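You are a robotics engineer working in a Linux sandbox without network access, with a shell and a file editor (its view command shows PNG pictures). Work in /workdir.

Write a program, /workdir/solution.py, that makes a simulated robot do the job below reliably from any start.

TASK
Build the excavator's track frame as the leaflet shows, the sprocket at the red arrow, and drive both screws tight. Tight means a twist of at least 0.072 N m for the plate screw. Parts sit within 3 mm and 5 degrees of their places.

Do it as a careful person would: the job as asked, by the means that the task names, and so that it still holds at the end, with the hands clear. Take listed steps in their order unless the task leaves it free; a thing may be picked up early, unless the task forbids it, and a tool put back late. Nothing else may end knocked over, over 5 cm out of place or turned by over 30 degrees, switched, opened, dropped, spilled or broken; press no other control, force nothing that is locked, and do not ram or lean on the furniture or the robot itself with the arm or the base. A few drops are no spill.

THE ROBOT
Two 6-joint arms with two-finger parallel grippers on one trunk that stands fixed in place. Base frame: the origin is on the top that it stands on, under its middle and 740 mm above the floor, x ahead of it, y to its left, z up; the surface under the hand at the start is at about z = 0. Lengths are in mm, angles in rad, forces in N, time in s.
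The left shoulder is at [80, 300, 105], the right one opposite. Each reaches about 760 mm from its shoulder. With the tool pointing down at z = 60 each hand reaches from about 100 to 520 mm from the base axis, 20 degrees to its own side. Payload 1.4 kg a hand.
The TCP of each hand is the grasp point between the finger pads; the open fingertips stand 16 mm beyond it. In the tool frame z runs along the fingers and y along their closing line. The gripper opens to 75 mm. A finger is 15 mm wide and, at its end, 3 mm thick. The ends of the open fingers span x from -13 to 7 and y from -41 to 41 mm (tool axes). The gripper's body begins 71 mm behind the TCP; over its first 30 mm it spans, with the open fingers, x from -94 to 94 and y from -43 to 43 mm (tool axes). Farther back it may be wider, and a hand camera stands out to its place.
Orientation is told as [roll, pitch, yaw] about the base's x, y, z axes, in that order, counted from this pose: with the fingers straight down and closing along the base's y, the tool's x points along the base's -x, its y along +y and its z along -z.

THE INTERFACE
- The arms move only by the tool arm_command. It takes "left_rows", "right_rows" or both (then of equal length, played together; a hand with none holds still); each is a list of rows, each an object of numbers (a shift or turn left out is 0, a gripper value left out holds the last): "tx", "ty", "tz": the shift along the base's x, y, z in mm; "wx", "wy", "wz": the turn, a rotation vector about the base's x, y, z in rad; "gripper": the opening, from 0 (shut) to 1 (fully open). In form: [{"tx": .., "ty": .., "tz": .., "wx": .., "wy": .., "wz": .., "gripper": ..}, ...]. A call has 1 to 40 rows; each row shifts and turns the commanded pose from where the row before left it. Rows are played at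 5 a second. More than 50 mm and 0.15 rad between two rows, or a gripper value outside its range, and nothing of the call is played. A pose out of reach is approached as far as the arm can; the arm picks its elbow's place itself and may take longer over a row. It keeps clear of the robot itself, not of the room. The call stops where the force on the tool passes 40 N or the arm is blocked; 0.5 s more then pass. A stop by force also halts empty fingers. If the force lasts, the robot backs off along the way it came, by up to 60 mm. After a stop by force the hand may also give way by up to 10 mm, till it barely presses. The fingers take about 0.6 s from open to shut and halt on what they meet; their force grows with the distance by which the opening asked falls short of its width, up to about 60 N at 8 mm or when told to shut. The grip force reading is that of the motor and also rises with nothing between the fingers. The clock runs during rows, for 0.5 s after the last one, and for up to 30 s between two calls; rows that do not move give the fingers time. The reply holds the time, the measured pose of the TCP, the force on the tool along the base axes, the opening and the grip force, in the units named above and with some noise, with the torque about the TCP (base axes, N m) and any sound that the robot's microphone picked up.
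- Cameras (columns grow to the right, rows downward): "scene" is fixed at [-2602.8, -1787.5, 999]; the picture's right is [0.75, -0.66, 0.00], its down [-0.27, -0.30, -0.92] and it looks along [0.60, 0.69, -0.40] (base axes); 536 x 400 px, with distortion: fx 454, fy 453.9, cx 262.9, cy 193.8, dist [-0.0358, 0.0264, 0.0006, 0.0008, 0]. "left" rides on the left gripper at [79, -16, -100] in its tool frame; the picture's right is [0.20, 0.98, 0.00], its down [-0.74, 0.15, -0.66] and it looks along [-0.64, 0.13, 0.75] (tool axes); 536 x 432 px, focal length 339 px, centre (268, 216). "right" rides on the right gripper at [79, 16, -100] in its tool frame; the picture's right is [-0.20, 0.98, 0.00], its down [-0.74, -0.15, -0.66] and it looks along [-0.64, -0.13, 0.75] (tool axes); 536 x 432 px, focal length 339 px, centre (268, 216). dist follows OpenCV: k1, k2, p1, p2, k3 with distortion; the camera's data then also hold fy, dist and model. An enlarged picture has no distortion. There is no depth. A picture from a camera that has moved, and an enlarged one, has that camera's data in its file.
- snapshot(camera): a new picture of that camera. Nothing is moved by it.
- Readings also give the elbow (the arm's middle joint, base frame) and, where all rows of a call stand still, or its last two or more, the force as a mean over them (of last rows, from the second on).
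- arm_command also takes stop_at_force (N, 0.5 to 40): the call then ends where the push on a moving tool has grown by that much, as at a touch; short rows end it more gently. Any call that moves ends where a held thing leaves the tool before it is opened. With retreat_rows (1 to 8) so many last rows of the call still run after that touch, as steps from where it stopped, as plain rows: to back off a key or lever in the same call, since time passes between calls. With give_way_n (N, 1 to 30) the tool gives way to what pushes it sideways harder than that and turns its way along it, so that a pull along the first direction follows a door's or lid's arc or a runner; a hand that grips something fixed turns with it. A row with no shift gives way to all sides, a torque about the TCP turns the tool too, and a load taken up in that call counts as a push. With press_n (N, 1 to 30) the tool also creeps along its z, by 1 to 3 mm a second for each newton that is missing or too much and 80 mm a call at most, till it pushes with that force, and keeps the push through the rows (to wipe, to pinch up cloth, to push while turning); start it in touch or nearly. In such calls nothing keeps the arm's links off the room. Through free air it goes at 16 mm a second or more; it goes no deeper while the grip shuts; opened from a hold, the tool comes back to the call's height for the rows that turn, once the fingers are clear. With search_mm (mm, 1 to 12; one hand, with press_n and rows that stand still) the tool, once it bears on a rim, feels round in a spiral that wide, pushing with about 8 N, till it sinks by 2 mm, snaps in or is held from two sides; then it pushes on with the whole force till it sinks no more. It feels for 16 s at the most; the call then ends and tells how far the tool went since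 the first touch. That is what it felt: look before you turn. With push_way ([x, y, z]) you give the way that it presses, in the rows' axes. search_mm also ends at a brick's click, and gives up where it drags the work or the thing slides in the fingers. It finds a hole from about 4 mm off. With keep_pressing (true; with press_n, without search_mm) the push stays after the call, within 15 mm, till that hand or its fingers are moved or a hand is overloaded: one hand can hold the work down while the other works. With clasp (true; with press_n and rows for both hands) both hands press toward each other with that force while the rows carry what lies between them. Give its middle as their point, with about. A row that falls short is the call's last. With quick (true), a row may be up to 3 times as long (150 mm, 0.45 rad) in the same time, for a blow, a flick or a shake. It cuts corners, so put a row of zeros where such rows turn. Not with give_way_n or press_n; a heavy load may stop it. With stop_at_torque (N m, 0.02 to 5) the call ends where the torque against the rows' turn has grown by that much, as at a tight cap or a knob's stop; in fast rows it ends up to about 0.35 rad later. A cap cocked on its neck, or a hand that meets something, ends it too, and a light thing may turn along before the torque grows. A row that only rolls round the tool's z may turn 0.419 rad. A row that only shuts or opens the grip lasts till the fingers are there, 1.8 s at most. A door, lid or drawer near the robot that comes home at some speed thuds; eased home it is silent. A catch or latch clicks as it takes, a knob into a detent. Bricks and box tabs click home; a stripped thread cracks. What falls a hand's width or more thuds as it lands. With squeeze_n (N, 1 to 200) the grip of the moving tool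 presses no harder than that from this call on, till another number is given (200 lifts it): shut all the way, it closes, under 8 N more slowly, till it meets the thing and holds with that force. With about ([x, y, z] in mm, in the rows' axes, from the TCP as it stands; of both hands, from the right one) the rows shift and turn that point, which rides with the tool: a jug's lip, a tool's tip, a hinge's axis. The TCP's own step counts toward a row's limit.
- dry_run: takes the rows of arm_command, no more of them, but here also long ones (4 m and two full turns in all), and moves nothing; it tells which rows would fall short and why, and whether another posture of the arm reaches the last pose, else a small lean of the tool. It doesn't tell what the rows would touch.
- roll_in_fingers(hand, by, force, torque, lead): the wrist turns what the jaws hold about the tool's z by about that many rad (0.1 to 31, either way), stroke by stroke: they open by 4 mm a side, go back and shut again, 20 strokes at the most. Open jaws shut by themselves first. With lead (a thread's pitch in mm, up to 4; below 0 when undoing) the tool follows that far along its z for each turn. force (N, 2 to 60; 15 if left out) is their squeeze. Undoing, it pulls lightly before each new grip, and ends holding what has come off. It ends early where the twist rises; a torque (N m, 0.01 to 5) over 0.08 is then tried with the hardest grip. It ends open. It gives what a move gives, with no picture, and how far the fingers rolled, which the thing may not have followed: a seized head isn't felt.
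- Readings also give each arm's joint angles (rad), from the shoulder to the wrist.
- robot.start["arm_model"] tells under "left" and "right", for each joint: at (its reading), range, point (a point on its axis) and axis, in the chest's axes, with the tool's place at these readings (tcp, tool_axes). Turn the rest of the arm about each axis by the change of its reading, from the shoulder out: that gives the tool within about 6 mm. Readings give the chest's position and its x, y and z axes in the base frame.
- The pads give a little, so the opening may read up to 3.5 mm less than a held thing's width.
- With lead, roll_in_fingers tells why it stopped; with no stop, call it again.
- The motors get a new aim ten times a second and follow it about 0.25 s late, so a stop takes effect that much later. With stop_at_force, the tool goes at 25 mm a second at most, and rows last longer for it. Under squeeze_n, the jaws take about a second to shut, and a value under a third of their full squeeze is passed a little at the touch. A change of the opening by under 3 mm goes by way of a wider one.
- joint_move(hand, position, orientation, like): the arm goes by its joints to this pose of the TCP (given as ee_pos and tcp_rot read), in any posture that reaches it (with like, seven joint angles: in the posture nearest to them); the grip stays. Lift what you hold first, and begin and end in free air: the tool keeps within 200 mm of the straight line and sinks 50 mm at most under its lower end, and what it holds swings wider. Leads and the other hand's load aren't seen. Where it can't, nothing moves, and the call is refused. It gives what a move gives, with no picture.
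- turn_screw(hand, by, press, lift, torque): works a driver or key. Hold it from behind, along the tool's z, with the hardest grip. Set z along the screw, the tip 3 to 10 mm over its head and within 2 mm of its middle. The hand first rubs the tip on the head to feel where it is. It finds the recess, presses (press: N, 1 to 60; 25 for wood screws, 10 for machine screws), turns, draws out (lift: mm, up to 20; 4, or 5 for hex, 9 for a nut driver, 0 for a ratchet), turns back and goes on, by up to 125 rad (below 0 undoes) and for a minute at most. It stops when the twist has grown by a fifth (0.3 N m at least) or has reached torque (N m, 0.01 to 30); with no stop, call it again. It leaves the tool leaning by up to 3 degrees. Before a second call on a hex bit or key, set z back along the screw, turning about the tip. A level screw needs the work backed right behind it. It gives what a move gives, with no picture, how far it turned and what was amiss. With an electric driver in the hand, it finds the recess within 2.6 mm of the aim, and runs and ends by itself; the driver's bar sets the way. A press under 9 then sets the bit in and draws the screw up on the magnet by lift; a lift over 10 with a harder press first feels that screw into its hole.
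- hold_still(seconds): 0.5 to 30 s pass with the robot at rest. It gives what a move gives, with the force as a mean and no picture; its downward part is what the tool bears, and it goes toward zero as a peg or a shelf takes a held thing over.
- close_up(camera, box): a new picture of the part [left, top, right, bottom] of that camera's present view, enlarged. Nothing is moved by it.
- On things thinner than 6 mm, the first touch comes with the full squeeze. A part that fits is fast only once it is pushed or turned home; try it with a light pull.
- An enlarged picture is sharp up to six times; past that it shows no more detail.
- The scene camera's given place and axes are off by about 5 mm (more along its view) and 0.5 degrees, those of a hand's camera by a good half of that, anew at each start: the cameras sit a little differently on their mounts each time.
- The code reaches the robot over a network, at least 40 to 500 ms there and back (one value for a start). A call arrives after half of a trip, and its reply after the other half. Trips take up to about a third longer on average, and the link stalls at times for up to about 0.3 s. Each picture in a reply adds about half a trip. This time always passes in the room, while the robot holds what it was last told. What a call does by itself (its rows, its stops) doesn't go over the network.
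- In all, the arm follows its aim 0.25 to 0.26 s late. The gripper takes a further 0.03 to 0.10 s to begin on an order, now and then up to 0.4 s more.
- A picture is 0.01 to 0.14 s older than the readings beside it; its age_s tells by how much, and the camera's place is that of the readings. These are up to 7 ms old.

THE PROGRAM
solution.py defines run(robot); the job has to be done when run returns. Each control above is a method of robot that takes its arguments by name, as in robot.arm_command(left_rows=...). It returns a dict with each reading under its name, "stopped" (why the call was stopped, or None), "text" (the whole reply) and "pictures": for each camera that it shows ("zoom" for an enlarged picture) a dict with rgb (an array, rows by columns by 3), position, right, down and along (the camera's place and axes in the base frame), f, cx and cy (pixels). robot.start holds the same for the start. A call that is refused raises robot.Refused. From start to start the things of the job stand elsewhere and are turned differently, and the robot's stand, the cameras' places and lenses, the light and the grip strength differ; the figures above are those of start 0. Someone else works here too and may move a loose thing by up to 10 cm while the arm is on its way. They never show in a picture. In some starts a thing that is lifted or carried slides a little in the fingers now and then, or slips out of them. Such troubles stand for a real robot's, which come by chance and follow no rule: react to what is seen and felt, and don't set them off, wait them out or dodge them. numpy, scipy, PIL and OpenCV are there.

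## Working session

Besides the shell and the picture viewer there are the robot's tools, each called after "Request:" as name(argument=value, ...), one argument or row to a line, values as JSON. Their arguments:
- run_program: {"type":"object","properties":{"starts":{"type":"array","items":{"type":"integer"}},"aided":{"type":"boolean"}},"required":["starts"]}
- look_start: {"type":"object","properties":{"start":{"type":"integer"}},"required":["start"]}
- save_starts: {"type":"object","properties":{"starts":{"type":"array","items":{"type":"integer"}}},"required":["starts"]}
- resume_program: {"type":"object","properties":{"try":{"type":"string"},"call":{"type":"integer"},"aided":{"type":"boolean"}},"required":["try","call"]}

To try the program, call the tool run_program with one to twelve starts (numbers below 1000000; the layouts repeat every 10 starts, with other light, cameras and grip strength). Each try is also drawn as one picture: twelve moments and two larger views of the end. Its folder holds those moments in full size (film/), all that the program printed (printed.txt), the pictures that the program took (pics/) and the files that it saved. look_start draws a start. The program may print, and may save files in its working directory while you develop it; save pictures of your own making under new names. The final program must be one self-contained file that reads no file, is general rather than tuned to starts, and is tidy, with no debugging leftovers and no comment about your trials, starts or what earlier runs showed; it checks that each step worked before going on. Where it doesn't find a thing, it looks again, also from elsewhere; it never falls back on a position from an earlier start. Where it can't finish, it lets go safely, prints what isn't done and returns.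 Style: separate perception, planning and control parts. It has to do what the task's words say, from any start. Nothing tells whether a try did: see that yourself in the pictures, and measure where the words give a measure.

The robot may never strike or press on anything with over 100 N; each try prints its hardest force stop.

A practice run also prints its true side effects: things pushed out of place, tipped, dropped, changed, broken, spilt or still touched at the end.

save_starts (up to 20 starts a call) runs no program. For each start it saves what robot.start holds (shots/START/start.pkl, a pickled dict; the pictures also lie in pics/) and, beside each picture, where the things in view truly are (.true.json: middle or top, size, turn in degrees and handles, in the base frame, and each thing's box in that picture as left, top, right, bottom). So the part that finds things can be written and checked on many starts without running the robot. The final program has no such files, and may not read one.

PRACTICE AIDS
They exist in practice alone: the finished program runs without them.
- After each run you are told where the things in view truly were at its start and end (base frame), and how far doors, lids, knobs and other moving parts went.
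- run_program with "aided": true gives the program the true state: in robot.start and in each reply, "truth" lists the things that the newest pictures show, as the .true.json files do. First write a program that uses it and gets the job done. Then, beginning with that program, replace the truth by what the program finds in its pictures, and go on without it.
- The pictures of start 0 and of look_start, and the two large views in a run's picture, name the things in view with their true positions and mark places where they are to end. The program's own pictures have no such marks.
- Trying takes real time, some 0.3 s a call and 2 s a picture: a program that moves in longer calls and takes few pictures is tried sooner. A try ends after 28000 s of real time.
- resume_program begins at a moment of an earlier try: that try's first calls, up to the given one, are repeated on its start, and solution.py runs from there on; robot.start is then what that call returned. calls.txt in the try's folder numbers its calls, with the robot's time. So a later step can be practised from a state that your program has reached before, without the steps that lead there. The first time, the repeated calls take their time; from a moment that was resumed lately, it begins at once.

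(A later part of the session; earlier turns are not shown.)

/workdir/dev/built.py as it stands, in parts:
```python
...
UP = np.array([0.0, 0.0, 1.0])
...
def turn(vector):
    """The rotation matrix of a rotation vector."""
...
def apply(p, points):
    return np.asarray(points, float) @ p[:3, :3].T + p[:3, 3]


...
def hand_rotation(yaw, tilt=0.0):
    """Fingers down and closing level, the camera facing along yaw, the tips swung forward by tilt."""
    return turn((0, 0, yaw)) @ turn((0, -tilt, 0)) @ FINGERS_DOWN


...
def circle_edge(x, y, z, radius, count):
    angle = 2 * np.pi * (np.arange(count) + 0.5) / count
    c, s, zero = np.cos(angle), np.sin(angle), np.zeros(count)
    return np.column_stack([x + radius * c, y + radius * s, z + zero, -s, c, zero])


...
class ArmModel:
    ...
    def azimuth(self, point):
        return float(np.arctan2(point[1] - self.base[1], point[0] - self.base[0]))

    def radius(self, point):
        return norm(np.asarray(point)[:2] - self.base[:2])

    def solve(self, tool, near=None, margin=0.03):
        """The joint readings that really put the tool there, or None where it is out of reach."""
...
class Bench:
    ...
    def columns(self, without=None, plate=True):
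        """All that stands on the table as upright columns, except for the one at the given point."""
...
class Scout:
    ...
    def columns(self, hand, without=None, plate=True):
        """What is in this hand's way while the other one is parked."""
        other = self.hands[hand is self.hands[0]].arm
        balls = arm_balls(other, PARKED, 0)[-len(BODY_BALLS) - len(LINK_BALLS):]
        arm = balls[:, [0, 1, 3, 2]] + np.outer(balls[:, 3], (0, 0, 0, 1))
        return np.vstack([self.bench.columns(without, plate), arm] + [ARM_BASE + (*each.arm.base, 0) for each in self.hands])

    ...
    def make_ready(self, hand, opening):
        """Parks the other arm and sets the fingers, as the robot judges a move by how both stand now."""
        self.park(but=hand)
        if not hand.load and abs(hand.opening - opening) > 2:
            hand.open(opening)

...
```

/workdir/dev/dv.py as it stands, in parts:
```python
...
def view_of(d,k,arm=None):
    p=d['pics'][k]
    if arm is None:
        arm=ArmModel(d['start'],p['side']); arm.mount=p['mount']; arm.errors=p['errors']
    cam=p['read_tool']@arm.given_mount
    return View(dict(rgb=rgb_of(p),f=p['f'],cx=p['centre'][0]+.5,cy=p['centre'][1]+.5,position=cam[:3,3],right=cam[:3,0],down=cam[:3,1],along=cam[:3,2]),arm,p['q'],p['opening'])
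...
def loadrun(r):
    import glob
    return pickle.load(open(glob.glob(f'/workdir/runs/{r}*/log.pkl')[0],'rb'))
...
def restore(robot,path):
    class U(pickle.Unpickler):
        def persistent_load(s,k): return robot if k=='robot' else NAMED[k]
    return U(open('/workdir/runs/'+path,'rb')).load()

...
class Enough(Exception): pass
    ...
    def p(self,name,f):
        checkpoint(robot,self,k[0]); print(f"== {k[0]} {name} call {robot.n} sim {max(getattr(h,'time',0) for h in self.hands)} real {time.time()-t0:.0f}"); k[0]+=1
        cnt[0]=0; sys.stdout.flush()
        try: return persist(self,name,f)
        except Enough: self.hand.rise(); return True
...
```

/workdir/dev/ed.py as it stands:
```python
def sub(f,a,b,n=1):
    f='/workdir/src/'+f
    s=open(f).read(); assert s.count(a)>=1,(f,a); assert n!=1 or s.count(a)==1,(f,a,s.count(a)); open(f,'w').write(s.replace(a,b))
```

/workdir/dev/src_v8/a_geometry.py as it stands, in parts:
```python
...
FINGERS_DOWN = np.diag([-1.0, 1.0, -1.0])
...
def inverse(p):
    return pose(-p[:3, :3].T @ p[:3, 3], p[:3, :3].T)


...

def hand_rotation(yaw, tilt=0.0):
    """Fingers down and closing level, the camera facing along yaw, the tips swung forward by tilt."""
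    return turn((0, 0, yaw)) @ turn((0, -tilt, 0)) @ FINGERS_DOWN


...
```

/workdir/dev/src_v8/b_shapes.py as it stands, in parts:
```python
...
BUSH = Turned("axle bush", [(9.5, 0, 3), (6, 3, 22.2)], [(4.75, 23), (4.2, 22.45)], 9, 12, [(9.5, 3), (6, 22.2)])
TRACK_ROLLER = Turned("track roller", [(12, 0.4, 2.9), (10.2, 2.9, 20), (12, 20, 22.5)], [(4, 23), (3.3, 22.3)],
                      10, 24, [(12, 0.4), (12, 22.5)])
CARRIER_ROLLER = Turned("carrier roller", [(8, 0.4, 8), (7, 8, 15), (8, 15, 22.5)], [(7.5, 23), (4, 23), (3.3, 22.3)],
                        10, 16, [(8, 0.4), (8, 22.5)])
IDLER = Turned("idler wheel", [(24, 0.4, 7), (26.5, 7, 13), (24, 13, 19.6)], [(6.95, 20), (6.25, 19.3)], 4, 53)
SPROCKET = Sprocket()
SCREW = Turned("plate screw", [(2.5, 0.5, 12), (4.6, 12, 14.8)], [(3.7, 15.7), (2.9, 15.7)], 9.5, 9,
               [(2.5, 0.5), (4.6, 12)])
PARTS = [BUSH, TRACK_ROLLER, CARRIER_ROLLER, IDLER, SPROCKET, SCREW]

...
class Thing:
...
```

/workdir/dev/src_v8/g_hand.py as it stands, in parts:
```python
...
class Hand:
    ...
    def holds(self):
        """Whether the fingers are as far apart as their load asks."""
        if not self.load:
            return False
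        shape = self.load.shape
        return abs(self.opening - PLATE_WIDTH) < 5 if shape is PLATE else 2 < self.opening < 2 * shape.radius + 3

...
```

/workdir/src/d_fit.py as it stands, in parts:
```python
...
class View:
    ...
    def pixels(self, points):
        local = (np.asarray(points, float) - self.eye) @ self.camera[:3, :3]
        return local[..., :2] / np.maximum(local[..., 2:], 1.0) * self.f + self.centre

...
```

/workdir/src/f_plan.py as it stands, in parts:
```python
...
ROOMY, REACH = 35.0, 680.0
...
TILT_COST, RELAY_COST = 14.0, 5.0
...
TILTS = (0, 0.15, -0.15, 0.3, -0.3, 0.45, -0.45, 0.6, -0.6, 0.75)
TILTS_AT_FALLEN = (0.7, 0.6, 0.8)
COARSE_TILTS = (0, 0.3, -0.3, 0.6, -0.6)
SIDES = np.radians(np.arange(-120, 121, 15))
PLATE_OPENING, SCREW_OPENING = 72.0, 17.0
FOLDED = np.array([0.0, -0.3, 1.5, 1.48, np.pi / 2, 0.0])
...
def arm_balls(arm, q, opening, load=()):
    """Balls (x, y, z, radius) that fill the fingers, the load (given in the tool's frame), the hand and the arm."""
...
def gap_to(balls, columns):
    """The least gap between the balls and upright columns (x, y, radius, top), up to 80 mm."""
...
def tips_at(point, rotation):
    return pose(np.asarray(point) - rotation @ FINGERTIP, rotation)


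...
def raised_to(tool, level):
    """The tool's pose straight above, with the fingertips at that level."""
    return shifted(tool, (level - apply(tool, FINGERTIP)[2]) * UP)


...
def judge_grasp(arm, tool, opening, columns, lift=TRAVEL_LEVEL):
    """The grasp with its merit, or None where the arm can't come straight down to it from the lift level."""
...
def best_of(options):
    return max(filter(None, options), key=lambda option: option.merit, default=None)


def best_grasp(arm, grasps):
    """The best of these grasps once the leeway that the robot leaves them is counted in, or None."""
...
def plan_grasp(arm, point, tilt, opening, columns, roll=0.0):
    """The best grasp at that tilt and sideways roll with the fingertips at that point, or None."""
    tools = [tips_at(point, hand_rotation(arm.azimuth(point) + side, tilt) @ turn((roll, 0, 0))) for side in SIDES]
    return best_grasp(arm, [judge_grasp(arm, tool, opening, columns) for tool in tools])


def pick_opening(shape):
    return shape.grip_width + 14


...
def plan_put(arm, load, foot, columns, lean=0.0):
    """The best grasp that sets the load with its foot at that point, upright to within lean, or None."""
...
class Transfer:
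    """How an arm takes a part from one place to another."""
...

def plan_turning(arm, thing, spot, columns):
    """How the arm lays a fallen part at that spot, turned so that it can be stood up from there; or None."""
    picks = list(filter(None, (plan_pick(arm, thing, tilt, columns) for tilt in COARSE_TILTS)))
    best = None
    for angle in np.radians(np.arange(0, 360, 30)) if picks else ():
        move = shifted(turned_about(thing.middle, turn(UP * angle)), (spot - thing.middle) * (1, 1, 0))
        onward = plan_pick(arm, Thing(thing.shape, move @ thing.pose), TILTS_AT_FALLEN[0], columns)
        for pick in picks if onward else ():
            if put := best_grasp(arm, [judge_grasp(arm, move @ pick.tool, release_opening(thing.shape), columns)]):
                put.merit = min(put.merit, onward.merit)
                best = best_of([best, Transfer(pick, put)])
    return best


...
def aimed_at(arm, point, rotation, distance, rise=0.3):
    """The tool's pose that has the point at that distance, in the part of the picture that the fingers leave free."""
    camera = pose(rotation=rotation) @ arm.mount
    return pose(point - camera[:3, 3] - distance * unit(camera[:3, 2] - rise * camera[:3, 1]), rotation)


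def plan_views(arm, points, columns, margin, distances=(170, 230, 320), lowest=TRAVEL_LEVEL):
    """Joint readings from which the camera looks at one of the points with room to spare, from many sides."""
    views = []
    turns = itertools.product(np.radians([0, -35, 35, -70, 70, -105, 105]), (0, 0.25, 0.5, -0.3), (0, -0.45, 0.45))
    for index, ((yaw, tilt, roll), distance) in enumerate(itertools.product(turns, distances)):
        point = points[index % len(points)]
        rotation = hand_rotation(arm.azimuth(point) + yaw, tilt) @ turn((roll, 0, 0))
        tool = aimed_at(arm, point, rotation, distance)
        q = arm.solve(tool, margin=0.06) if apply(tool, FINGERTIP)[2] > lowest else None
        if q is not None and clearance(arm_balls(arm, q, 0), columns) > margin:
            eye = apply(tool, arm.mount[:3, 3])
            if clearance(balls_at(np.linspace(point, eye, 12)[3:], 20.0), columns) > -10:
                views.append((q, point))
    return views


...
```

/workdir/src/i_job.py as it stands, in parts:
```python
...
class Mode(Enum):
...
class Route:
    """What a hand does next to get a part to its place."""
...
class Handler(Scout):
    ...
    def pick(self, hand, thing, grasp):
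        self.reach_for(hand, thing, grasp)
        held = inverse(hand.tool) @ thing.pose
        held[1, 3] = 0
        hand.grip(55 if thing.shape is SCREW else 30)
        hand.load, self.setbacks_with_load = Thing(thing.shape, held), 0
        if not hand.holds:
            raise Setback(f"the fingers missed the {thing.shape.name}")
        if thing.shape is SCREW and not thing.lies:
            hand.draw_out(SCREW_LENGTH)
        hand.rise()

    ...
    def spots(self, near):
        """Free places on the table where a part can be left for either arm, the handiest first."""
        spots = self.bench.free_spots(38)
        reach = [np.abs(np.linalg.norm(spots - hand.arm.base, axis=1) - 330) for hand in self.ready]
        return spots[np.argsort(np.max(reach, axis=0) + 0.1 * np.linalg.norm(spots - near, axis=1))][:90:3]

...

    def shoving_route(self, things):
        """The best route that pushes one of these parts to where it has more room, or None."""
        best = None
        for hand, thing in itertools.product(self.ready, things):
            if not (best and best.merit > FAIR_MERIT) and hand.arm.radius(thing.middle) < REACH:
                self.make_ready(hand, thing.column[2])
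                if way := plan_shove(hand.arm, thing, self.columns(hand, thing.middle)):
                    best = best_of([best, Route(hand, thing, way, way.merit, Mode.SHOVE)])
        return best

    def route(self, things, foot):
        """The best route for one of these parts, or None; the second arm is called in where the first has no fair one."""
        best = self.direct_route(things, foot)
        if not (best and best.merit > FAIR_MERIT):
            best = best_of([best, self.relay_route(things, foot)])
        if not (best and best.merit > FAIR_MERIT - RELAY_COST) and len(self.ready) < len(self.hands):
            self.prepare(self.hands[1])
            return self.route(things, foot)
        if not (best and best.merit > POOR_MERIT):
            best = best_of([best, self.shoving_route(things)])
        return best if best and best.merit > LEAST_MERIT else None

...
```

View /tmp/a.png

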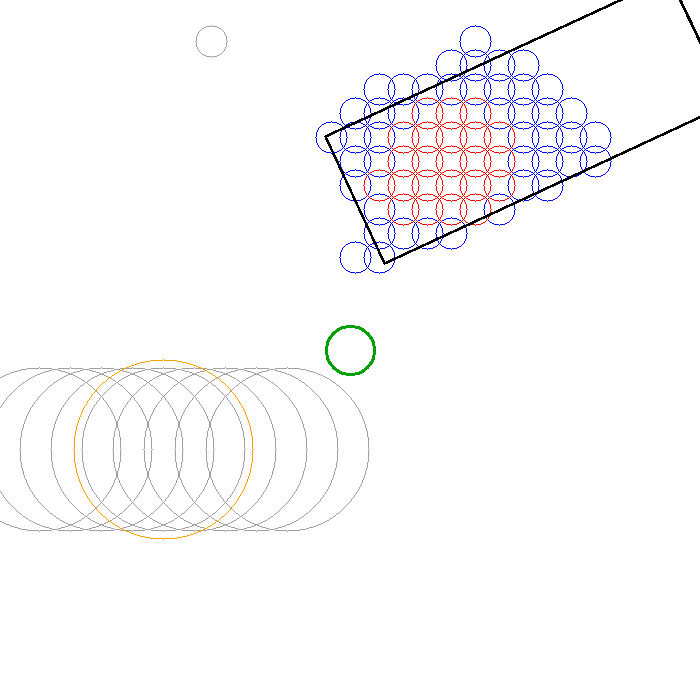

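```bash
cd /workdir/dev; cat > t_l5d.py <<'E'
from dv import *
J=restore(None,'047_start35/ck_8.pkl'); H=J.hands[0]; arm=H.arm
t=[t for t in J.bench.loose if 'track' in t.shape.name][0]
C=J.columns(H,t.middle)
G={'drv':C[C[:,3]==230],'blk':C[C[:,3]==72],'foot':C[C[:,3]==55],'base':C[C[:,3]==130]}
for roll,tilt,yaw in [(-.45,.3,-30),(-.45,.3,-15),(-.45,.15,-30),(-.45,.15,-15),(-.3,.3,-15),(-.3,.15,-15),(-.6,.3,-30),(-.6,.15,-30),(-.6,.3,-15),(-.45,-.45,-60),(-.45,-.45,-75),(-.45,.22,-22),(-.5,.25,-25)]:
    rot=hand_rotation(np.radians(yaw),tilt)@turn((roll,0,0)); tool=tips_at(apply(t.pose,12*UP),rot)
    lo=arm.solve(tool); hi=lo is not None and arm.solve(raised_to(tool,75),lo)
    if lo is None or hi is None: print(roll,tilt,yaw,'unreach',lo); continue
    s=''
    for name,c in G.items():
        gs=[]
        for q in (lo,lo+.3*(hi-lo),hi):
            B=arm_balls(arm,q,38); g=[gap_to(b[None],c) for b in B]; gs.append((min(g),int(np.argmin(g))))
        s+=f"  {name} "+' '.join(f'{a:3.0f}({b:2d})' for a,b in gs)
    print(roll,tilt,yaw,s,lo.round(2))
E
python t_l5d.py
```

```text
-0.45 0.3 -30   drv  12(31)  12(31)  12(31)  blk  15(26)  19(24)  32(18)  foot  -0(25)   7(23)  23( 1)  base  34(51)  35(51)  37(27) [-1.45 -0.26  2.51  1.17  1.06 -1.01]
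-0.45 0.3 -15   drv   8(31)   7(31)   8(31)  blk  14(15)  20(24)  30( 2)  foot  -2(25)   5(23)  27( 1)  base  38(27)  40(27)  39(27) [-1.35 -0.18  2.46  1.22  1.1  -1.19]
-0.45 0.15 -30   drv   0(31)  -0(31)   0(31)  blk   7(26)  12(24)  30(18)  foot   7(25)  11(23)  22( 1)  base  31(51)  33(51)  45(25) [-1.34 -0.18  2.46  1.17  1.15 -0.86]
-0.45 0.15 -15   drv  -6(31)  -7(31)  -6(31)  blk   4(15)  12(24)  30( 2)  foot   5(25)   9(23)  26( 1)  base  43(17)  45(17)  43(17) [-1.23 -0.12  2.42  1.22  1.19 -1.03]
-0.3 0.3 -15   drv  11(43)  10(31)  11(43)  blk  14(26)  18(24)  32( 2)  foot  -3(25)   4(23)  27(17)  base  31(34)  33(34)  32(27) [-1.29 -0.37  2.54  1.15  1.15 -1.06]
-0.3 0.15 -15   drv  -5(43)  -7(43)  -5(43)  blk   4(26)  11(24)  31(18)  foot   4(25)   8(23)  27( 1)  base  38(27)  40(27)  39(27) [-1.15 -0.28  2.49  1.15  1.25 -0.9 ]
-0.6 0.3 -30 unreach [-1.51 -0.08  2.44  1.24  1.01 -1.15]
-0.6 0.15 -30 unreach [-1.41 -0.01  2.39  1.24  1.08 -1.  ]
-0.6 0.3 -15 unreach [-1.39  0.    2.38  1.3   1.07 -1.3 ]
-0.45 -0.45 -60 unreach [-1.36  0.24  2.26  1.26  1.25 -0.26]
-0.45 -0.45 -75   drv  32(26)  32(26)  32(26)  blk  16(18)  16(18)  20(16)  foot  -0( 1)   1( 1)  12( 0)  base  25(51)  39(51)  50( 1) [-1.5   0.19  2.32  1.22  1.19 -0.15]
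-0.45 0.22 -22   drv   2(31)   1(31)   2(31)  blk  10(26)  15(24)  32(18)  foot   2(25)   8(23)  24( 1)  base  41(27)  43(27)  42(27) [-1.33 -0.18  2.46  1.19  1.13 -1.02]
-0.5 0.25 -25   drv   8(31)   7(31)   8(31)  blk  14(26)  18(24)  33(18)  foot   2(25)   7(23)  23( 1)  base  41(27)  43(27)  42(27) [-1.4  -0.15  2.45  1.21  1.08 -1.06]
```

```bash
cd /workdir/dev; cat sh.py; grep -n "ARM_BASE" -r src_v*/ src_old/ | head -20; python - <<'E'
from dv import *
d=loadrun('047_start35')
ks=[k for k,p in enumerate(d['pics']) if p['tag']=='overlook']
for k in ks[:40]:
    v=view_of(d,k); px=v.pixels([60,-300,0]); print(k,d['pics'][k]['side'],v.rgb.shape,px.round(),v.eye.round())
E
```

```text
import sys
from dv import *; from mont import mont
d=loadrun(sys.argv[1]); a=sys.argv[2] if len(sys.argv)>2 else ':'
n=len(d['pics']); ks=[]
for part in a.split(','):
    if ':' in part: ks+=list(range(n))[slice(*[int(x) if x else None for x in part.split(':')])]
    elif part.lstrip('-').isdigit(): ks.append(int(part)%n)
    else: ks+=[k for k in range(n) if d['pics'][k]['tag'].startswith(part)]
cols=int(sys.argv[3]) if len(sys.argv)>3 else 4; sc=float(sys.argv[4]) if len(sys.argv)>4 else 0.7
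mont([cv2.resize(rgb_of(d['pics'][k]),(536,432),interpolation=cv2.INTER_AREA) for k in ks],'/tmp/a.png',cols,sc,[f"{k} {d['pics'][k]['tag']}" for k in ks])
src_v5/f_plan.py:20:ARM_BASE = np.array([(0, 0, 45, 130)] + [(x, y, 9, 55) for x in np.linspace(-30, 30, 5) for y in np.linspace(-94, 94, 17)])
src_v5/h_bench.py:81:        return np.vstack([self.bench.columns(without, plate), arm] + [ARM_BASE + (*each.arm.base, 0) for each in self.hands])
src_v6/f_plan.py:20:ARM_BASE = np.array([(0, 0, 45, 130)] + [(0, y, 41, 55) for y in np.linspace(-62, 62, 9)])
src_v6/h_bench.py:81:        return np.vstack([self.bench.columns(without, plate), arm] + [ARM_BASE + (*each.arm.base, 0) for each in self.hands])
src_v7/f_plan.py:23:ARM_BASE = np.array([(0, 0, 45, 130)] + [(0, y, 41, 55) for y in np.linspace(-62, 62, 9)])
src_v7/h_bench.py:80:        return np.vstack([self.bench.columns(without, plate), arm] + [ARM_BASE + (*each.arm.base, 0) for each in self.hands])
src_v8/f_plan.py:23:ARM_BASE = np.array([(0, 0, 45, 130)] + [(0, y, 41, 55) for y in np.linspace(-62, 62, 9)])
src_v8/h_bench.py:86:        return np.vstack([self.bench.columns(without, plate), arm] + [ARM_BASE + (*each.arm.base, 0) for each in self.hands])
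0 right (432, 536, 3) [104. 385.] [ 184. -533.  461.]
1 right (432, 536, 3) [110. 383.] [ 285. -435.  466.]
2 right (432, 536, 3) [110. 383.] [ 324. -299.  459.]
3 right (432, 536, 3) [108. 383.] [ 283. -161.  465.]
4 right (432, 536, 3) [107. 379.] [190. -71. 461.]
5 right (432, 536, 3) [107. 384.] [ 77. -36. 464.]
19 right (864, 1072, 3) [154. 794.] [ 56. -32. 468.]
27 right (864, 1072, 3) [169. 797.] [168. -67. 471.]
31 right (864, 1072, 3) [173. 780.] [ 264. -153.  471.]
35 right (864, 1072, 3) [159. 768.] [ 304. -290.  472.]
43 right (864, 1072, 3) [148. 759.] [ 268. -431.  471.]
50 right (864, 1072, 3) [146. 760.] [ 169. -524.  470.]
54 right (864, 1072, 3) [1175.  708.] [ 275. -369.  466.]
61 right (864, 1072, 3) [1164.  716.] [ 190. -487.  466.]
64 right (864, 1072, 3) [1171.  732.] [  61. -537.  468.]
65 right (864, 1072, 3) [-301. 1031.] [ 292. -401.  502.]
70 right (864, 1072, 3) [-273. 1053.] [ 304. -238.  503.]
74 right (864, 1072, 3) [-282. 1070.] [ 230. -104.  503.]
78 left (432, 536, 3) [940. 658.] [185. 533. 464.]
79 left (432, 536, 3) [974. 365.] [286. 434. 466.]
80 left (432, 536, 3) [849.  99.] [322. 295. 463.]
81 left (432, 536, 3) [611. -55.] [285. 162. 466.]
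82 left (432, 536, 3) [365. -66.] [186.  70. 466.]
83 left (432, 536, 3) [188.  12.] [ 74.  35. 466.]
94 left (864, 1072, 3) [384.  18.] [ 68.  33. 466.]
114 left (864, 1072, 3) [ 764. -131.] [183.  69. 467.]
184 right (864, 1072, 3) [160. 789.] [ 56. -35. 470.]
189 right (864, 1072, 3) [165. 795.] [169. -65. 469.]
191 right (864, 1072, 3) [162. 782.] [ 265. -154.  473.]
198 right (864, 1072, 3) [164. 769.] [ 303. -291.  470.]
205 right (864, 1072, 3) [154. 757.] [ 269. -427.  471.]
211 right (864, 1072, 3) [136. 761.] [ 168. -529.  472.]
213 right (864, 1072, 3) [-282. 1072.] [ 228. -102.  502.]
225 right (864, 1072, 3) [-298. 1069.] [ 310. -242.  504.]
229 right (864, 1072, 3) [1189.  699.] [ 270. -365.  467.]
236 right (864, 1072, 3) [1157.  723.] [ 190. -487.  467.]
238 right (864, 1072, 3) [-299. 1032.] [ 295. -398.  501.]
243 right (864, 1072, 3) [1185.  727.] [  62. -537.  467.]
244 left (864, 1072, 3) [391.  18.] [ 69.  34. 467.]
253 left (864, 1072, 3) [ 765. -119.] [185.  68. 466.]
```

```bash
cd /workdir/dev; python - <<'E'
from dv import *
d=loadrun('047_start35')
ims=[]
for k in (35,43,50):
    v=view_of(d,k); im=v.rgb.copy()
    for p in v.pixels(circle_edge(110,-393,23,12,20)[:,:3]): cv2.circle(im,tuple(p.round().astype(int)),1,(255,0,255),-1)
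    ims.append(im[364:864,:500])
cv2.imwrite('/tmp/a.png',np.hstack(ims)[...,::-1])
E
```

```text
(no output)
```

View /tmp/a.png

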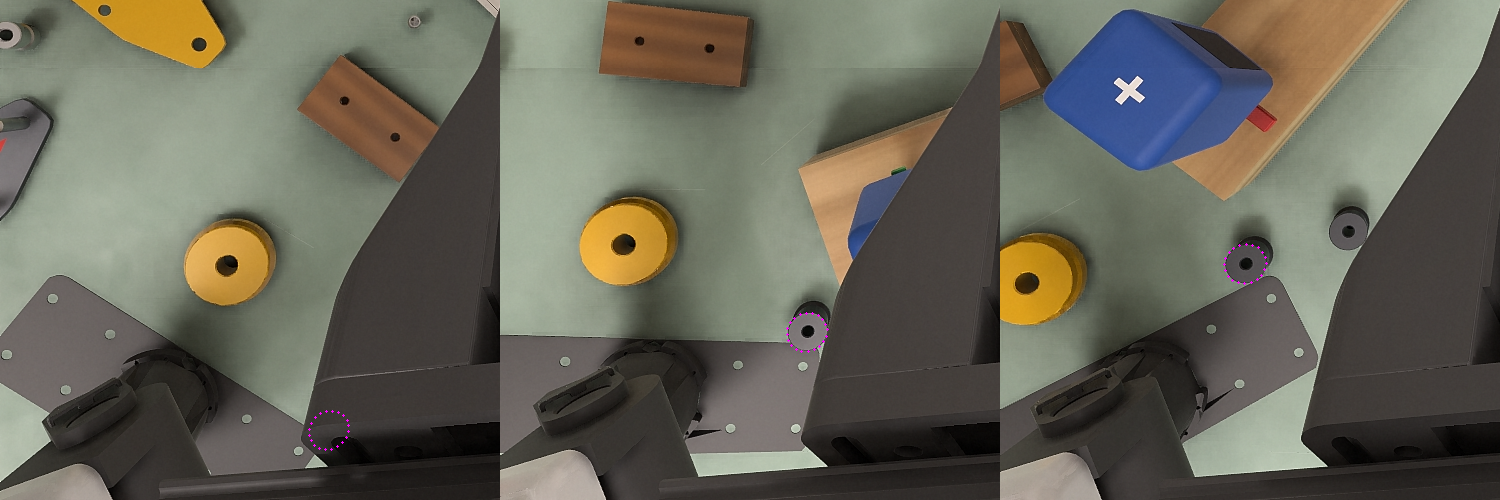

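```bash
cd /workdir/dev; cat ed.py; python - <<'E'
from ed import sub
sub('a_geometry.py','''def hand_rotation(yaw, tilt=0.0):
    """Fingers down and closing level, the camera facing along yaw, the tips swung forward by tilt."""
    return turn((0, 0, yaw)) @ turn((0, -tilt, 0)) @ FINGERS_DOWN''','''def hand_rotation(yaw, tilt=0.0, roll=0.0):
    """Fingers down and the camera facing along yaw, then the tips swung forward by tilt and sideways by roll."""
    return turn((0, 0, yaw)) @ turn((0, -tilt, 0)) @ FINGERS_DOWN @ turn((roll, 0, 0))''')
sub('f_plan.py','hand_rotation(arm.azimuth(point) + side, tilt) @ turn((roll, 0, 0)))','hand_rotation(arm.azimuth(point) + side, tilt, roll))')
sub('f_plan.py','''        rotation = hand_rotation(arm.azimuth(point) + yaw, tilt) @ turn((roll, 0, 0))
        tool = aimed_at(arm, point, rotation, distance)''','''        tool = aimed_at(arm, point, hand_rotation(arm.azimuth(point) + yaw, tilt, roll), distance)''')
sub('f_plan.py','''COARSE_TILTS = (0, 0.3, -0.3, 0.6, -0.6)
''','''COARSE_TILTS = (0, 0.3, -0.3, 0.6, -0.6)
ROLLS = (0.3, -0.3, 0.45, -0.45)
''')
sub('f_plan.py','''def plan_turning(''','''def plan_slanted(arm, thing, spots, columns):
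    """How the arm, with its hand also leaning sideways, takes a slim standing part to one of these spots; or None."""
    shape, picks = thing.shape, []
    for side, tilt, roll in itertools.product(SIDES, TILTS, ROLLS):
        rotation = hand_rotation(arm.azimuth(thing.middle) + side, tilt, roll)
        tool = tips_at(apply(thing.pose, UP * (shape.grip_level + 5)) + 3 * rotation[:, 2], rotation)
        picks.append(judge_grasp(arm, tool, pick_opening(shape), columns))
    pick = best_grasp(arm, picks)
    puts = (plan_put(arm, Thing(shape, inverse(pick.tool) @ thing.pose), spot, columns) for spot in spots)
    put = pick and best_of(itertools.islice(filter(None, puts), 4))
    return put and Transfer(pick, put)


def plan_turning(''')
sub('i_job.py','''    def shoving_route(''','''    def slanted_route(self, things, foot):
        """The best route that takes one of these parts out of a cramped place with a slanted grasp, or None."""
        best = None
        for hand, thing in itertools.product(self.ready, things):
            if thing.shape in SLIM_PARTS and not thing.lies and hand.arm.radius(thing.middle) < REACH:
                self.make_ready(hand, pick_opening(thing.shape))
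                if way := plan_slanted(hand.arm, thing, self.spots(foot), self.columns(hand, thing.middle)):
                    best = best_of([best, Route(hand, thing, way, way.merit - RELAY_COST, Mode.RELAY)])
        return best

    def shoving_route(''')
sub('i_job.py','''best = best_of([best, self.shoving_route(things)])''','''best = best_of([best, self.slanted_route(things, foot), self.shoving_route(things)])''')
sub('b_shapes.py','''PARTS = [BUSH, TRACK_ROLLER, CARRIER_ROLLER, IDLER, SPROCKET, SCREW]''','''SLIM_PARTS = [BUSH, TRACK_ROLLER, CARRIER_ROLLER]
PARTS = SLIM_PARTS + [IDLER, SPROCKET, SCREW]''')
sub('i_job.py','''        held[1, 3] = 0
''','''        held[1, 3] -= apply(held, UP * thing.shape.grip_level)[1]
''')
sub('g_hand.py','2 < self.opening < 2 * shape.radius + 3','2 < self.opening < 2 * shape.radius + 5')
E
python build.py; (python t_id.py 047_start31 047_start32 047_start33 047_start34 047_start35 > /tmp/id1.txt & python t_id.py 047_start36 047_start37 047_start38 047_start39 047_start40 > /tmp/id2.txt; wait); cat /tmp/id1.txt /tmp/id2.txt > /tmp/id.txt; wc -l /tmp/id.txt; grep -E '\?\?\?|LY' /tmp/id.txt; echo; grep ' st ok' /tmp/id.txt | awk '{for(i=1;i<=NF;i++){if($i=="share")s=$(i+1); if($i=="least")l=$(i+1); if($i=="sight")g=$(i+1); if($i=="around")a=$(i+1)} if(s<0.8||l<0.6||g<0.9||(a<0.65&&$0!~/screw/)) print}'
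```

```text
def sub(f,a,b,n=1):
    f='/workdir/src/'+f
    s=open(f).read(); assert s.count(a)>=1,(f,a); assert n!=1 or s.count(a)==1,(f,a,s.count(a)); open(f,'w').write(s.replace(a,b))
177 /tmp/id.txt
31 63 axle bush      st ??? [277.  78.  11.] share 0.72 least 0.64 n 111 sight 1.00 around 1.00 inside 0.00
32 102 track roller   st ??? [ 341. -248.   11.] share 0.97 least 0.92 n 114 sight 1.00 around 1.00 inside 0.03
33 63 axle bush      st ??? [427. 229.  11.] share 0.86 least 0.81 n 134 sight 1.00 around 1.00 inside 0.00
34 50 plate screw    LY ??? [ 566. -263.    4.] share 0.55 least 0.21 n 21 sight 0.44 around 1.00 inside 0.48
34 115 carrier roller LY ??? [519. 122.   8.] share 0.78 least 0.39 n 7 sight 0.09 around 0.40 inside 0.00
34 142 plate screw    LY ??? [ 403. -315.    4.] share 0.63 least 0.09 n 99 sight 1.00 around 0.62 inside 0.67
34 179 plate screw    LY ??? [560. 152.   4.] share 0.68 least 0.26 n 104 sight 1.00 around 0.55 inside 0.55
34 182 plate screw    LY ??? [583. 146.   4.] share 0.64 least 0.12 n 78 sight 0.81 around 0.45 inside 0.16
34 209 carrier roller LY ??? [675. 285.   8.] share 0.66 least 0.41 n 67 sight 0.50 around 0.74 inside 0.12
34 219 plate screw    LY ??? [558. 153.   4.] share 0.73 least 0.32 n 111 sight 1.00 around 0.58 inside 0.60
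34 220 plate screw    LY ??? [561. 153.   4.] share 0.68 least 0.11 n 106 sight 1.00 around 0.56 inside 0.55
34 221 plate screw    LY ??? [590. 145.   4.] share 0.59 least 0.24 n 58 sight 0.75 around 0.42 inside 0.04
34 307 plate screw    LY ??? [560. 152.   4.] share 0.69 least 0.16 n 106 sight 1.00 around 0.57 inside 0.57
34 308 plate screw    LY ??? [559. 152.   4.] share 0.66 least 0.21 n 101 sight 1.00 around 0.58 inside 0.59
34 329 plate screw    st ??? [686. 202.  20.] share 0.74 least 0.48 n 25 sight 0.19 around 0.00 inside 0.00
34 333 plate screw    LY ??? [646. 483.   4.] share 0.25 least 0.08 n 37 sight 1.00 around 0.73 inside 1.00
34 334 plate screw    LY ??? [659. 483.   4.] share 0.24 least 0.06 n 37 sight 1.00 around 0.73 inside 1.00
34 335 plate screw    LY ??? [668. 498.   4.] share 0.88 least 0.12 n 36 sight 0.50 around 0.61 inside 0.04
35 116 axle bush      st ??? [206.  38.  12.] share 0.79 least 0.76 n 114 sight 0.72 around 1.00 inside 0.00
35 260 plate screw    LY ??? [417. -72.   4.] share 0.85 least 0.06 n 33 sight 0.38 around 0.71 inside 0.06
35 351 axle bush      LY ??? [ 295. -360.    8.] share 0.00 least 0.00 n 0 sight 0.00 around 1.00 inside 1.00
35 381 carrier roller LY ??? [ 288. -259.    8.] share 0.62 least 0.42 n 28 sight 0.25 around 0.94 inside 0.00
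35 388 plate screw    LY ??? [420. -54.   4.] share 0.65 least 0.32 n 39 sight 0.50 around 0.50 inside 0.01
35 390 plate screw    LY ??? [419. -66.   4.] share 0.92 least 0.16 n 36 sight 0.41 around 0.71 inside 0.04
35 427 plate screw    LY ??? [ 175. -134.    4.] share 0.31 least 0.29 n 48 sight 1.00 around 0.00 inside 0.00
35 519 plate screw    LY ??? [418. -73.   4.] share 0.79 least 0.06 n 31 sight 0.38 around 0.71 inside 0.06
36 21 track roller   st ??? [272. 406.  11.] share 0.85 least 0.79 n 121 sight 1.00 around 1.00 inside 0.01
36 149 plate screw    LY ??? [576. 178.   4.] share 0.74 least 0.11 n 105 sight 0.91 around 0.63 inside 0.49
36 165 track roller   LY ??? [308. 369.  12.] share 0.71 least 0.66 n 105 sight 1.00 around 0.88 inside 0.06
36 175 track roller   st ??? [137.  10.  12.] share 0.90 least 0.74 n 112 sight 1.00 around 1.00 inside 0.02
36 191 track roller   st ??? [112.  27.  12.] share 0.86 least 0.67 n 107 sight 1.00 around 1.00 inside 0.02
37 37 plate screw    LY ??? [ 403. -412.    4.] share 0.64 least 0.08 n 105 sight 1.00 around 0.57 inside 0.67
37 38 plate screw    LY ??? [ 403. -400.    4.] share 0.67 least 0.16 n 109 sight 1.00 around 0.61 inside 0.67
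37 125 carrier roller LY ??? [ 361. -227.    8.] share 0.83 least 0.78 n 115 sight 1.00 around 0.92 inside 0.26
37 126 plate screw    LY ??? [ 403. -423.    4.] share 0.67 least 0.13 n 109 sight 1.00 around 0.62 inside 0.68
37 128 track roller   LY ??? [ 386. -201.   12.] share 0.75 least 0.71 n 112 sight 1.00 around 0.72 inside 0.02
37 153 track roller   LY ??? [ 385. -200.   12.] share 0.84 least 0.68 n 71 sight 0.66 around 0.79 inside 0.15
37 157 track roller   LY ??? [ 383. -143.   11.] share 0.74 least 0.64 n 96 sight 0.78 around 0.62 inside 0.01
37 167 track roller   st ??? [ 359. -133.   11.] share 0.89 least 0.85 n 113 sight 1.00 around 0.84 inside 0.01
37 194 carrier roller st ??? [199. -15.  11.] share 0.71 least 0.65 n 112 sight 1.00 around 1.00 inside 0.22
39 136 track roller   st ??? [133.  36.  12.] share 0.89 least 0.80 n 108 sight 1.00 around 0.95 inside 0.02
39 139 plate screw    LY ??? [194.  14.   4.] share 0.74 least 0.32 n 108 sight 1.00 around 0.62 inside 0.64
40 38 carrier roller LY ??? [ 551. -148.    8.] share 0.59 least 0.33 n 58 sight 0.50 around 0.54 inside 0.14
40 44 axle bush      LY ??? [ 551. -177.    8.] share 0.72 least 0.58 n 107 sight 0.84 around 0.40 inside 0.06
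40 140 plate screw    LY ??? [ 402. -429.    4.] share 0.77 least 0.45 n 126 sight 1.00 around 0.64 inside 0.67

31 22 drive sprocket st ok  [137.  25.  10.] share 0.76 least 0.65 n 47 sight 0.38 around 0.51 inside 0.00
31 24 carrier roller st ok  [239.  50.  11.] share 0.73 least 0.68 n 119 sight 1.00 around 1.00 inside 0.36
31 29 axle bush      st ok  [249.  -6.  12.] share 0.72 least 0.67 n 46 sight 0.47 around 0.65 inside 0.00
31 32 track roller   st ok  [ 185. -203.   11.] share 0.78 least 0.58 n 98 sight 1.00 around 0.95 inside 0.02
31 40 carrier roller st ok  [308. -92.  12.] share 0.70 least 0.59 n 114 sight 1.00 around 1.00 inside 0.34
31 42 axle bush      st ok  [ 273. -297.   12.] share 0.73 least 0.65 n 85 sight 0.62 around 1.00 inside 0.00
31 45 idler wheel    st ok  [ 367. -390.    9.] share 0.64 least 0.46 n 113 sight 1.00 around 1.00 inside 0.01
31 46 track roller   st ok  [ 215. -344.   11.] share 0.76 least 0.62 n 93 sight 1.00 around 1.00 inside 0.10
32 32 carrier roller st ok  [ 196. -187.   12.] share 0.70 least 0.57 n 110 sight 1.00 around 0.99 inside 0.15
32 33 carrier roller st ok  [ 151. -239.   12.] share 0.71 least 0.69 n 115 sight 1.00 around 0.99 inside 0.25
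32 40 axle bush      st ok  [ 247. -291.   12.] share 0.78 least 0.68 n 121 sight 0.88 around 1.00 inside 0.00
33 20 drive sprocket st ok  [307.  52.  10.] share 0.93 least 0.88 n 156 sight 0.75 around 1.00 inside 0.00
33 23 track roller   st ok  [454. 111.  11.] share 0.91 least 0.82 n 72 sight 0.59 around 1.00 inside 0.03
33 32 plate screw    st ok  [ 482. -324.   20.] share 0.71 least 0.67 n 96 sight 0.88 around 0.00 inside 0.00
33 34 carrier roller st ok  [ 203. -188.   12.] share 0.81 least 0.73 n 87 sight 0.69 around 1.00 inside 0.19
33 38 plate screw    st ok  [ 483. -323.   20.] share 0.69 least 0.65 n 91 sight 1.00 around 0.00 inside 0.00
33 41 axle bush      st ok  [ 299. -204.   12.] share 0.77 least 0.66 n 121 sight 1.00 around 1.00 inside 0.00
33 42 plate screw    st ok  [ 483. -323.   20.] share 0.71 least 0.64 n 93 sight 1.00 around 0.00 inside 0.00
33 44 idler wheel    st ok  [ 245. -332.    9.] share 0.75 least 0.69 n 133 sight 1.00 around 1.00 inside 0.00
33 45 plate screw    st ok  [ 482. -322.   19.] share 0.72 least 0.68 n 97 sight 1.00 around 0.00 inside 0.00
33 46 plate screw    st ok  [ 482. -322.   20.] share 0.73 least 0.67 n 98 sight 1.00 around 0.00 inside 0.00
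33 47 track roller   st ok  [ 383. -505.   11.] share 0.95 least 0.86 n 71 sight 0.66 around 0.81 inside 0.07
34 28 carrier roller st ok  [202. -39.  11.] share 0.64 least 0.60 n 74 sight 0.69 around 1.00 inside 0.18
35 29 carrier roller st ok  [179. -49.  11.] share 0.74 least 0.64 n 111 sight 1.00 around 1.00 inside 0.06
35 32 carrier roller st ok  [ 197. -100.   12.] share 0.75 least 0.65 n 120 sight 1.00 around 0.93 inside 0.11
36 22 axle bush      st ok  [234. 129.  11.] share 0.78 least 0.75 n 121 sight 1.00 around 1.00 inside 0.00
36 27 drive sprocket st ok  [187. -19.  10.] share 0.82 least 0.76 n 142 sight 0.81 around 0.87 inside 0.00
36 31 plate screw    st ok  [ 431. -267.   20.] share 0.65 least 0.52 n 87 sight 1.00 around 0.00 inside 0.00
36 32 plate screw    st ok  [ 431. -267.   20.] share 0.62 least 0.53 n 83 sight 1.00 around 0.00 inside 0.00
36 34 plate screw    st ok  [ 431. -267.   20.] share 0.64 least 0.55 n 85 sight 1.00 around 0.00 inside 0.00
36 35 plate screw    st ok  [ 477. -240.    7.] share 0.72 least 0.61 n 96 sight 1.00 around 1.00 inside 0.30
36 46 plate screw    st ok  [ 431. -269.   20.] share 0.68 least 0.62 n 90 sight 1.00 around 0.00 inside 0.00
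36 48 plate screw    st ok  [ 431. -269.   20.] share 0.68 least 0.61 n 90 sight 1.00 around 0.00 inside 0.00
36 49 carrier roller st ok  [ 295. -277.   12.] share 0.71 least 0.65 n 115 sight 1.00 around 1.00 inside 0.29
36 66 plate screw    st ok  [ 432. -266.   20.] share 0.70 least 0.59 n 91 sight 1.00 around 0.00 inside 0.00
36 68 plate screw    st ok  [ 432. -266.   20.] share 0.67 least 0.54 n 87 sight 1.00 around 0.00 inside 0.00
37 22 track roller   st ok  [366. -15.  11.] share 0.89 least 0.45 n 31 sight 0.28 around 1.00 inside 0.02
37 30 carrier roller st ok  [285. -52.  11.] share 0.76 least 0.64 n 74 sight 0.62 around 1.00 inside 0.28
37 33 axle bush      st ok  [221. -53.  11.] share 0.73 least 0.64 n 113 sight 1.00 around 1.00 inside 0.00
37 41 carrier roller st ok  [ 373. -202.   11.] share 0.72 least 0.65 n 116 sight 1.00 around 0.83 inside 0.22
37 51 track roller   st ok  [ 316. -462.   12.] share 0.80 least 0.67 n 32 sight 0.34 around 0.56 inside 0.02
37 57 idler wheel    st ok  [ 139. -490.   10.] share 0.96 least 0.77 n 52 sight 0.38 around 0.58 inside 0.00
38 22 drive sprocket st ok  [131.  24.  10.] share 0.68 least 0.61 n 70 sight 0.53 around 0.67 inside 0.00
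38 24 track roller   st ok  [  32. -148.   11.] share 0.84 least 0.70 n 67 sight 0.59 around 1.00 inside 0.04
38 32 axle bush      st ok  [191. -91.  11.] share 0.74 least 0.64 n 114 sight 1.00 around 1.00 inside 0.00
38 33 carrier roller st ok  [ 174. -131.   12.] share 0.68 least 0.63 n 109 sight 1.00 around 1.00 inside 0.23
38 38 idler wheel    st ok  [ 223. -236.   10.] share 0.79 least 0.74 n 141 sight 1.00 around 1.00 inside 0.00
38 43 axle bush      st ok  [ 173. -321.   11.] share 0.78 least 0.74 n 121 sight 1.00 around 1.00 inside 0.00
38 47 carrier roller st ok  [ 314. -460.   11.] share 0.70 least 0.66 n 114 sight 1.00 around 1.00 inside 0.34
39 24 carrier roller st ok  [  33. -121.   12.] share 0.74 least 0.69 n 119 sight 1.00 around 1.00 inside 0.22
39 29 axle bush      st ok  [274.   9.  11.] share 0.76 least 0.64 n 118 sight 1.00 around 1.00 inside 0.00
39 33 axle bush      st ok  [ 139. -159.   11.] share 0.77 least 0.66 n 119 sight 1.00 around 1.00 inside 0.00
39 47 idler wheel    st ok  [ 239. -369.   10.] share 0.78 least 0.68 n 128 sight 0.94 around 1.00 inside 0.00
40 28 plate screw    st ok  [ 510. -310.    7.] share 0.77 least 0.71 n 104 sight 1.00 around 1.00 inside 0.26
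40 32 axle bush      st ok  [ 339. -206.   11.] share 0.76 least 0.65 n 119 sight 1.00 around 1.00 inside 0.00
40 39 idler wheel    st ok  [ 311. -535.   10.] share 0.82 least 0.67 n 70 sight 0.50 around 0.62 inside 0.00
40 150 carrier roller st ok  [ 298. -438.   11.] share 0.65 least 0.56 n 97 sight 1.00 around 1.00 inside 0.08
```

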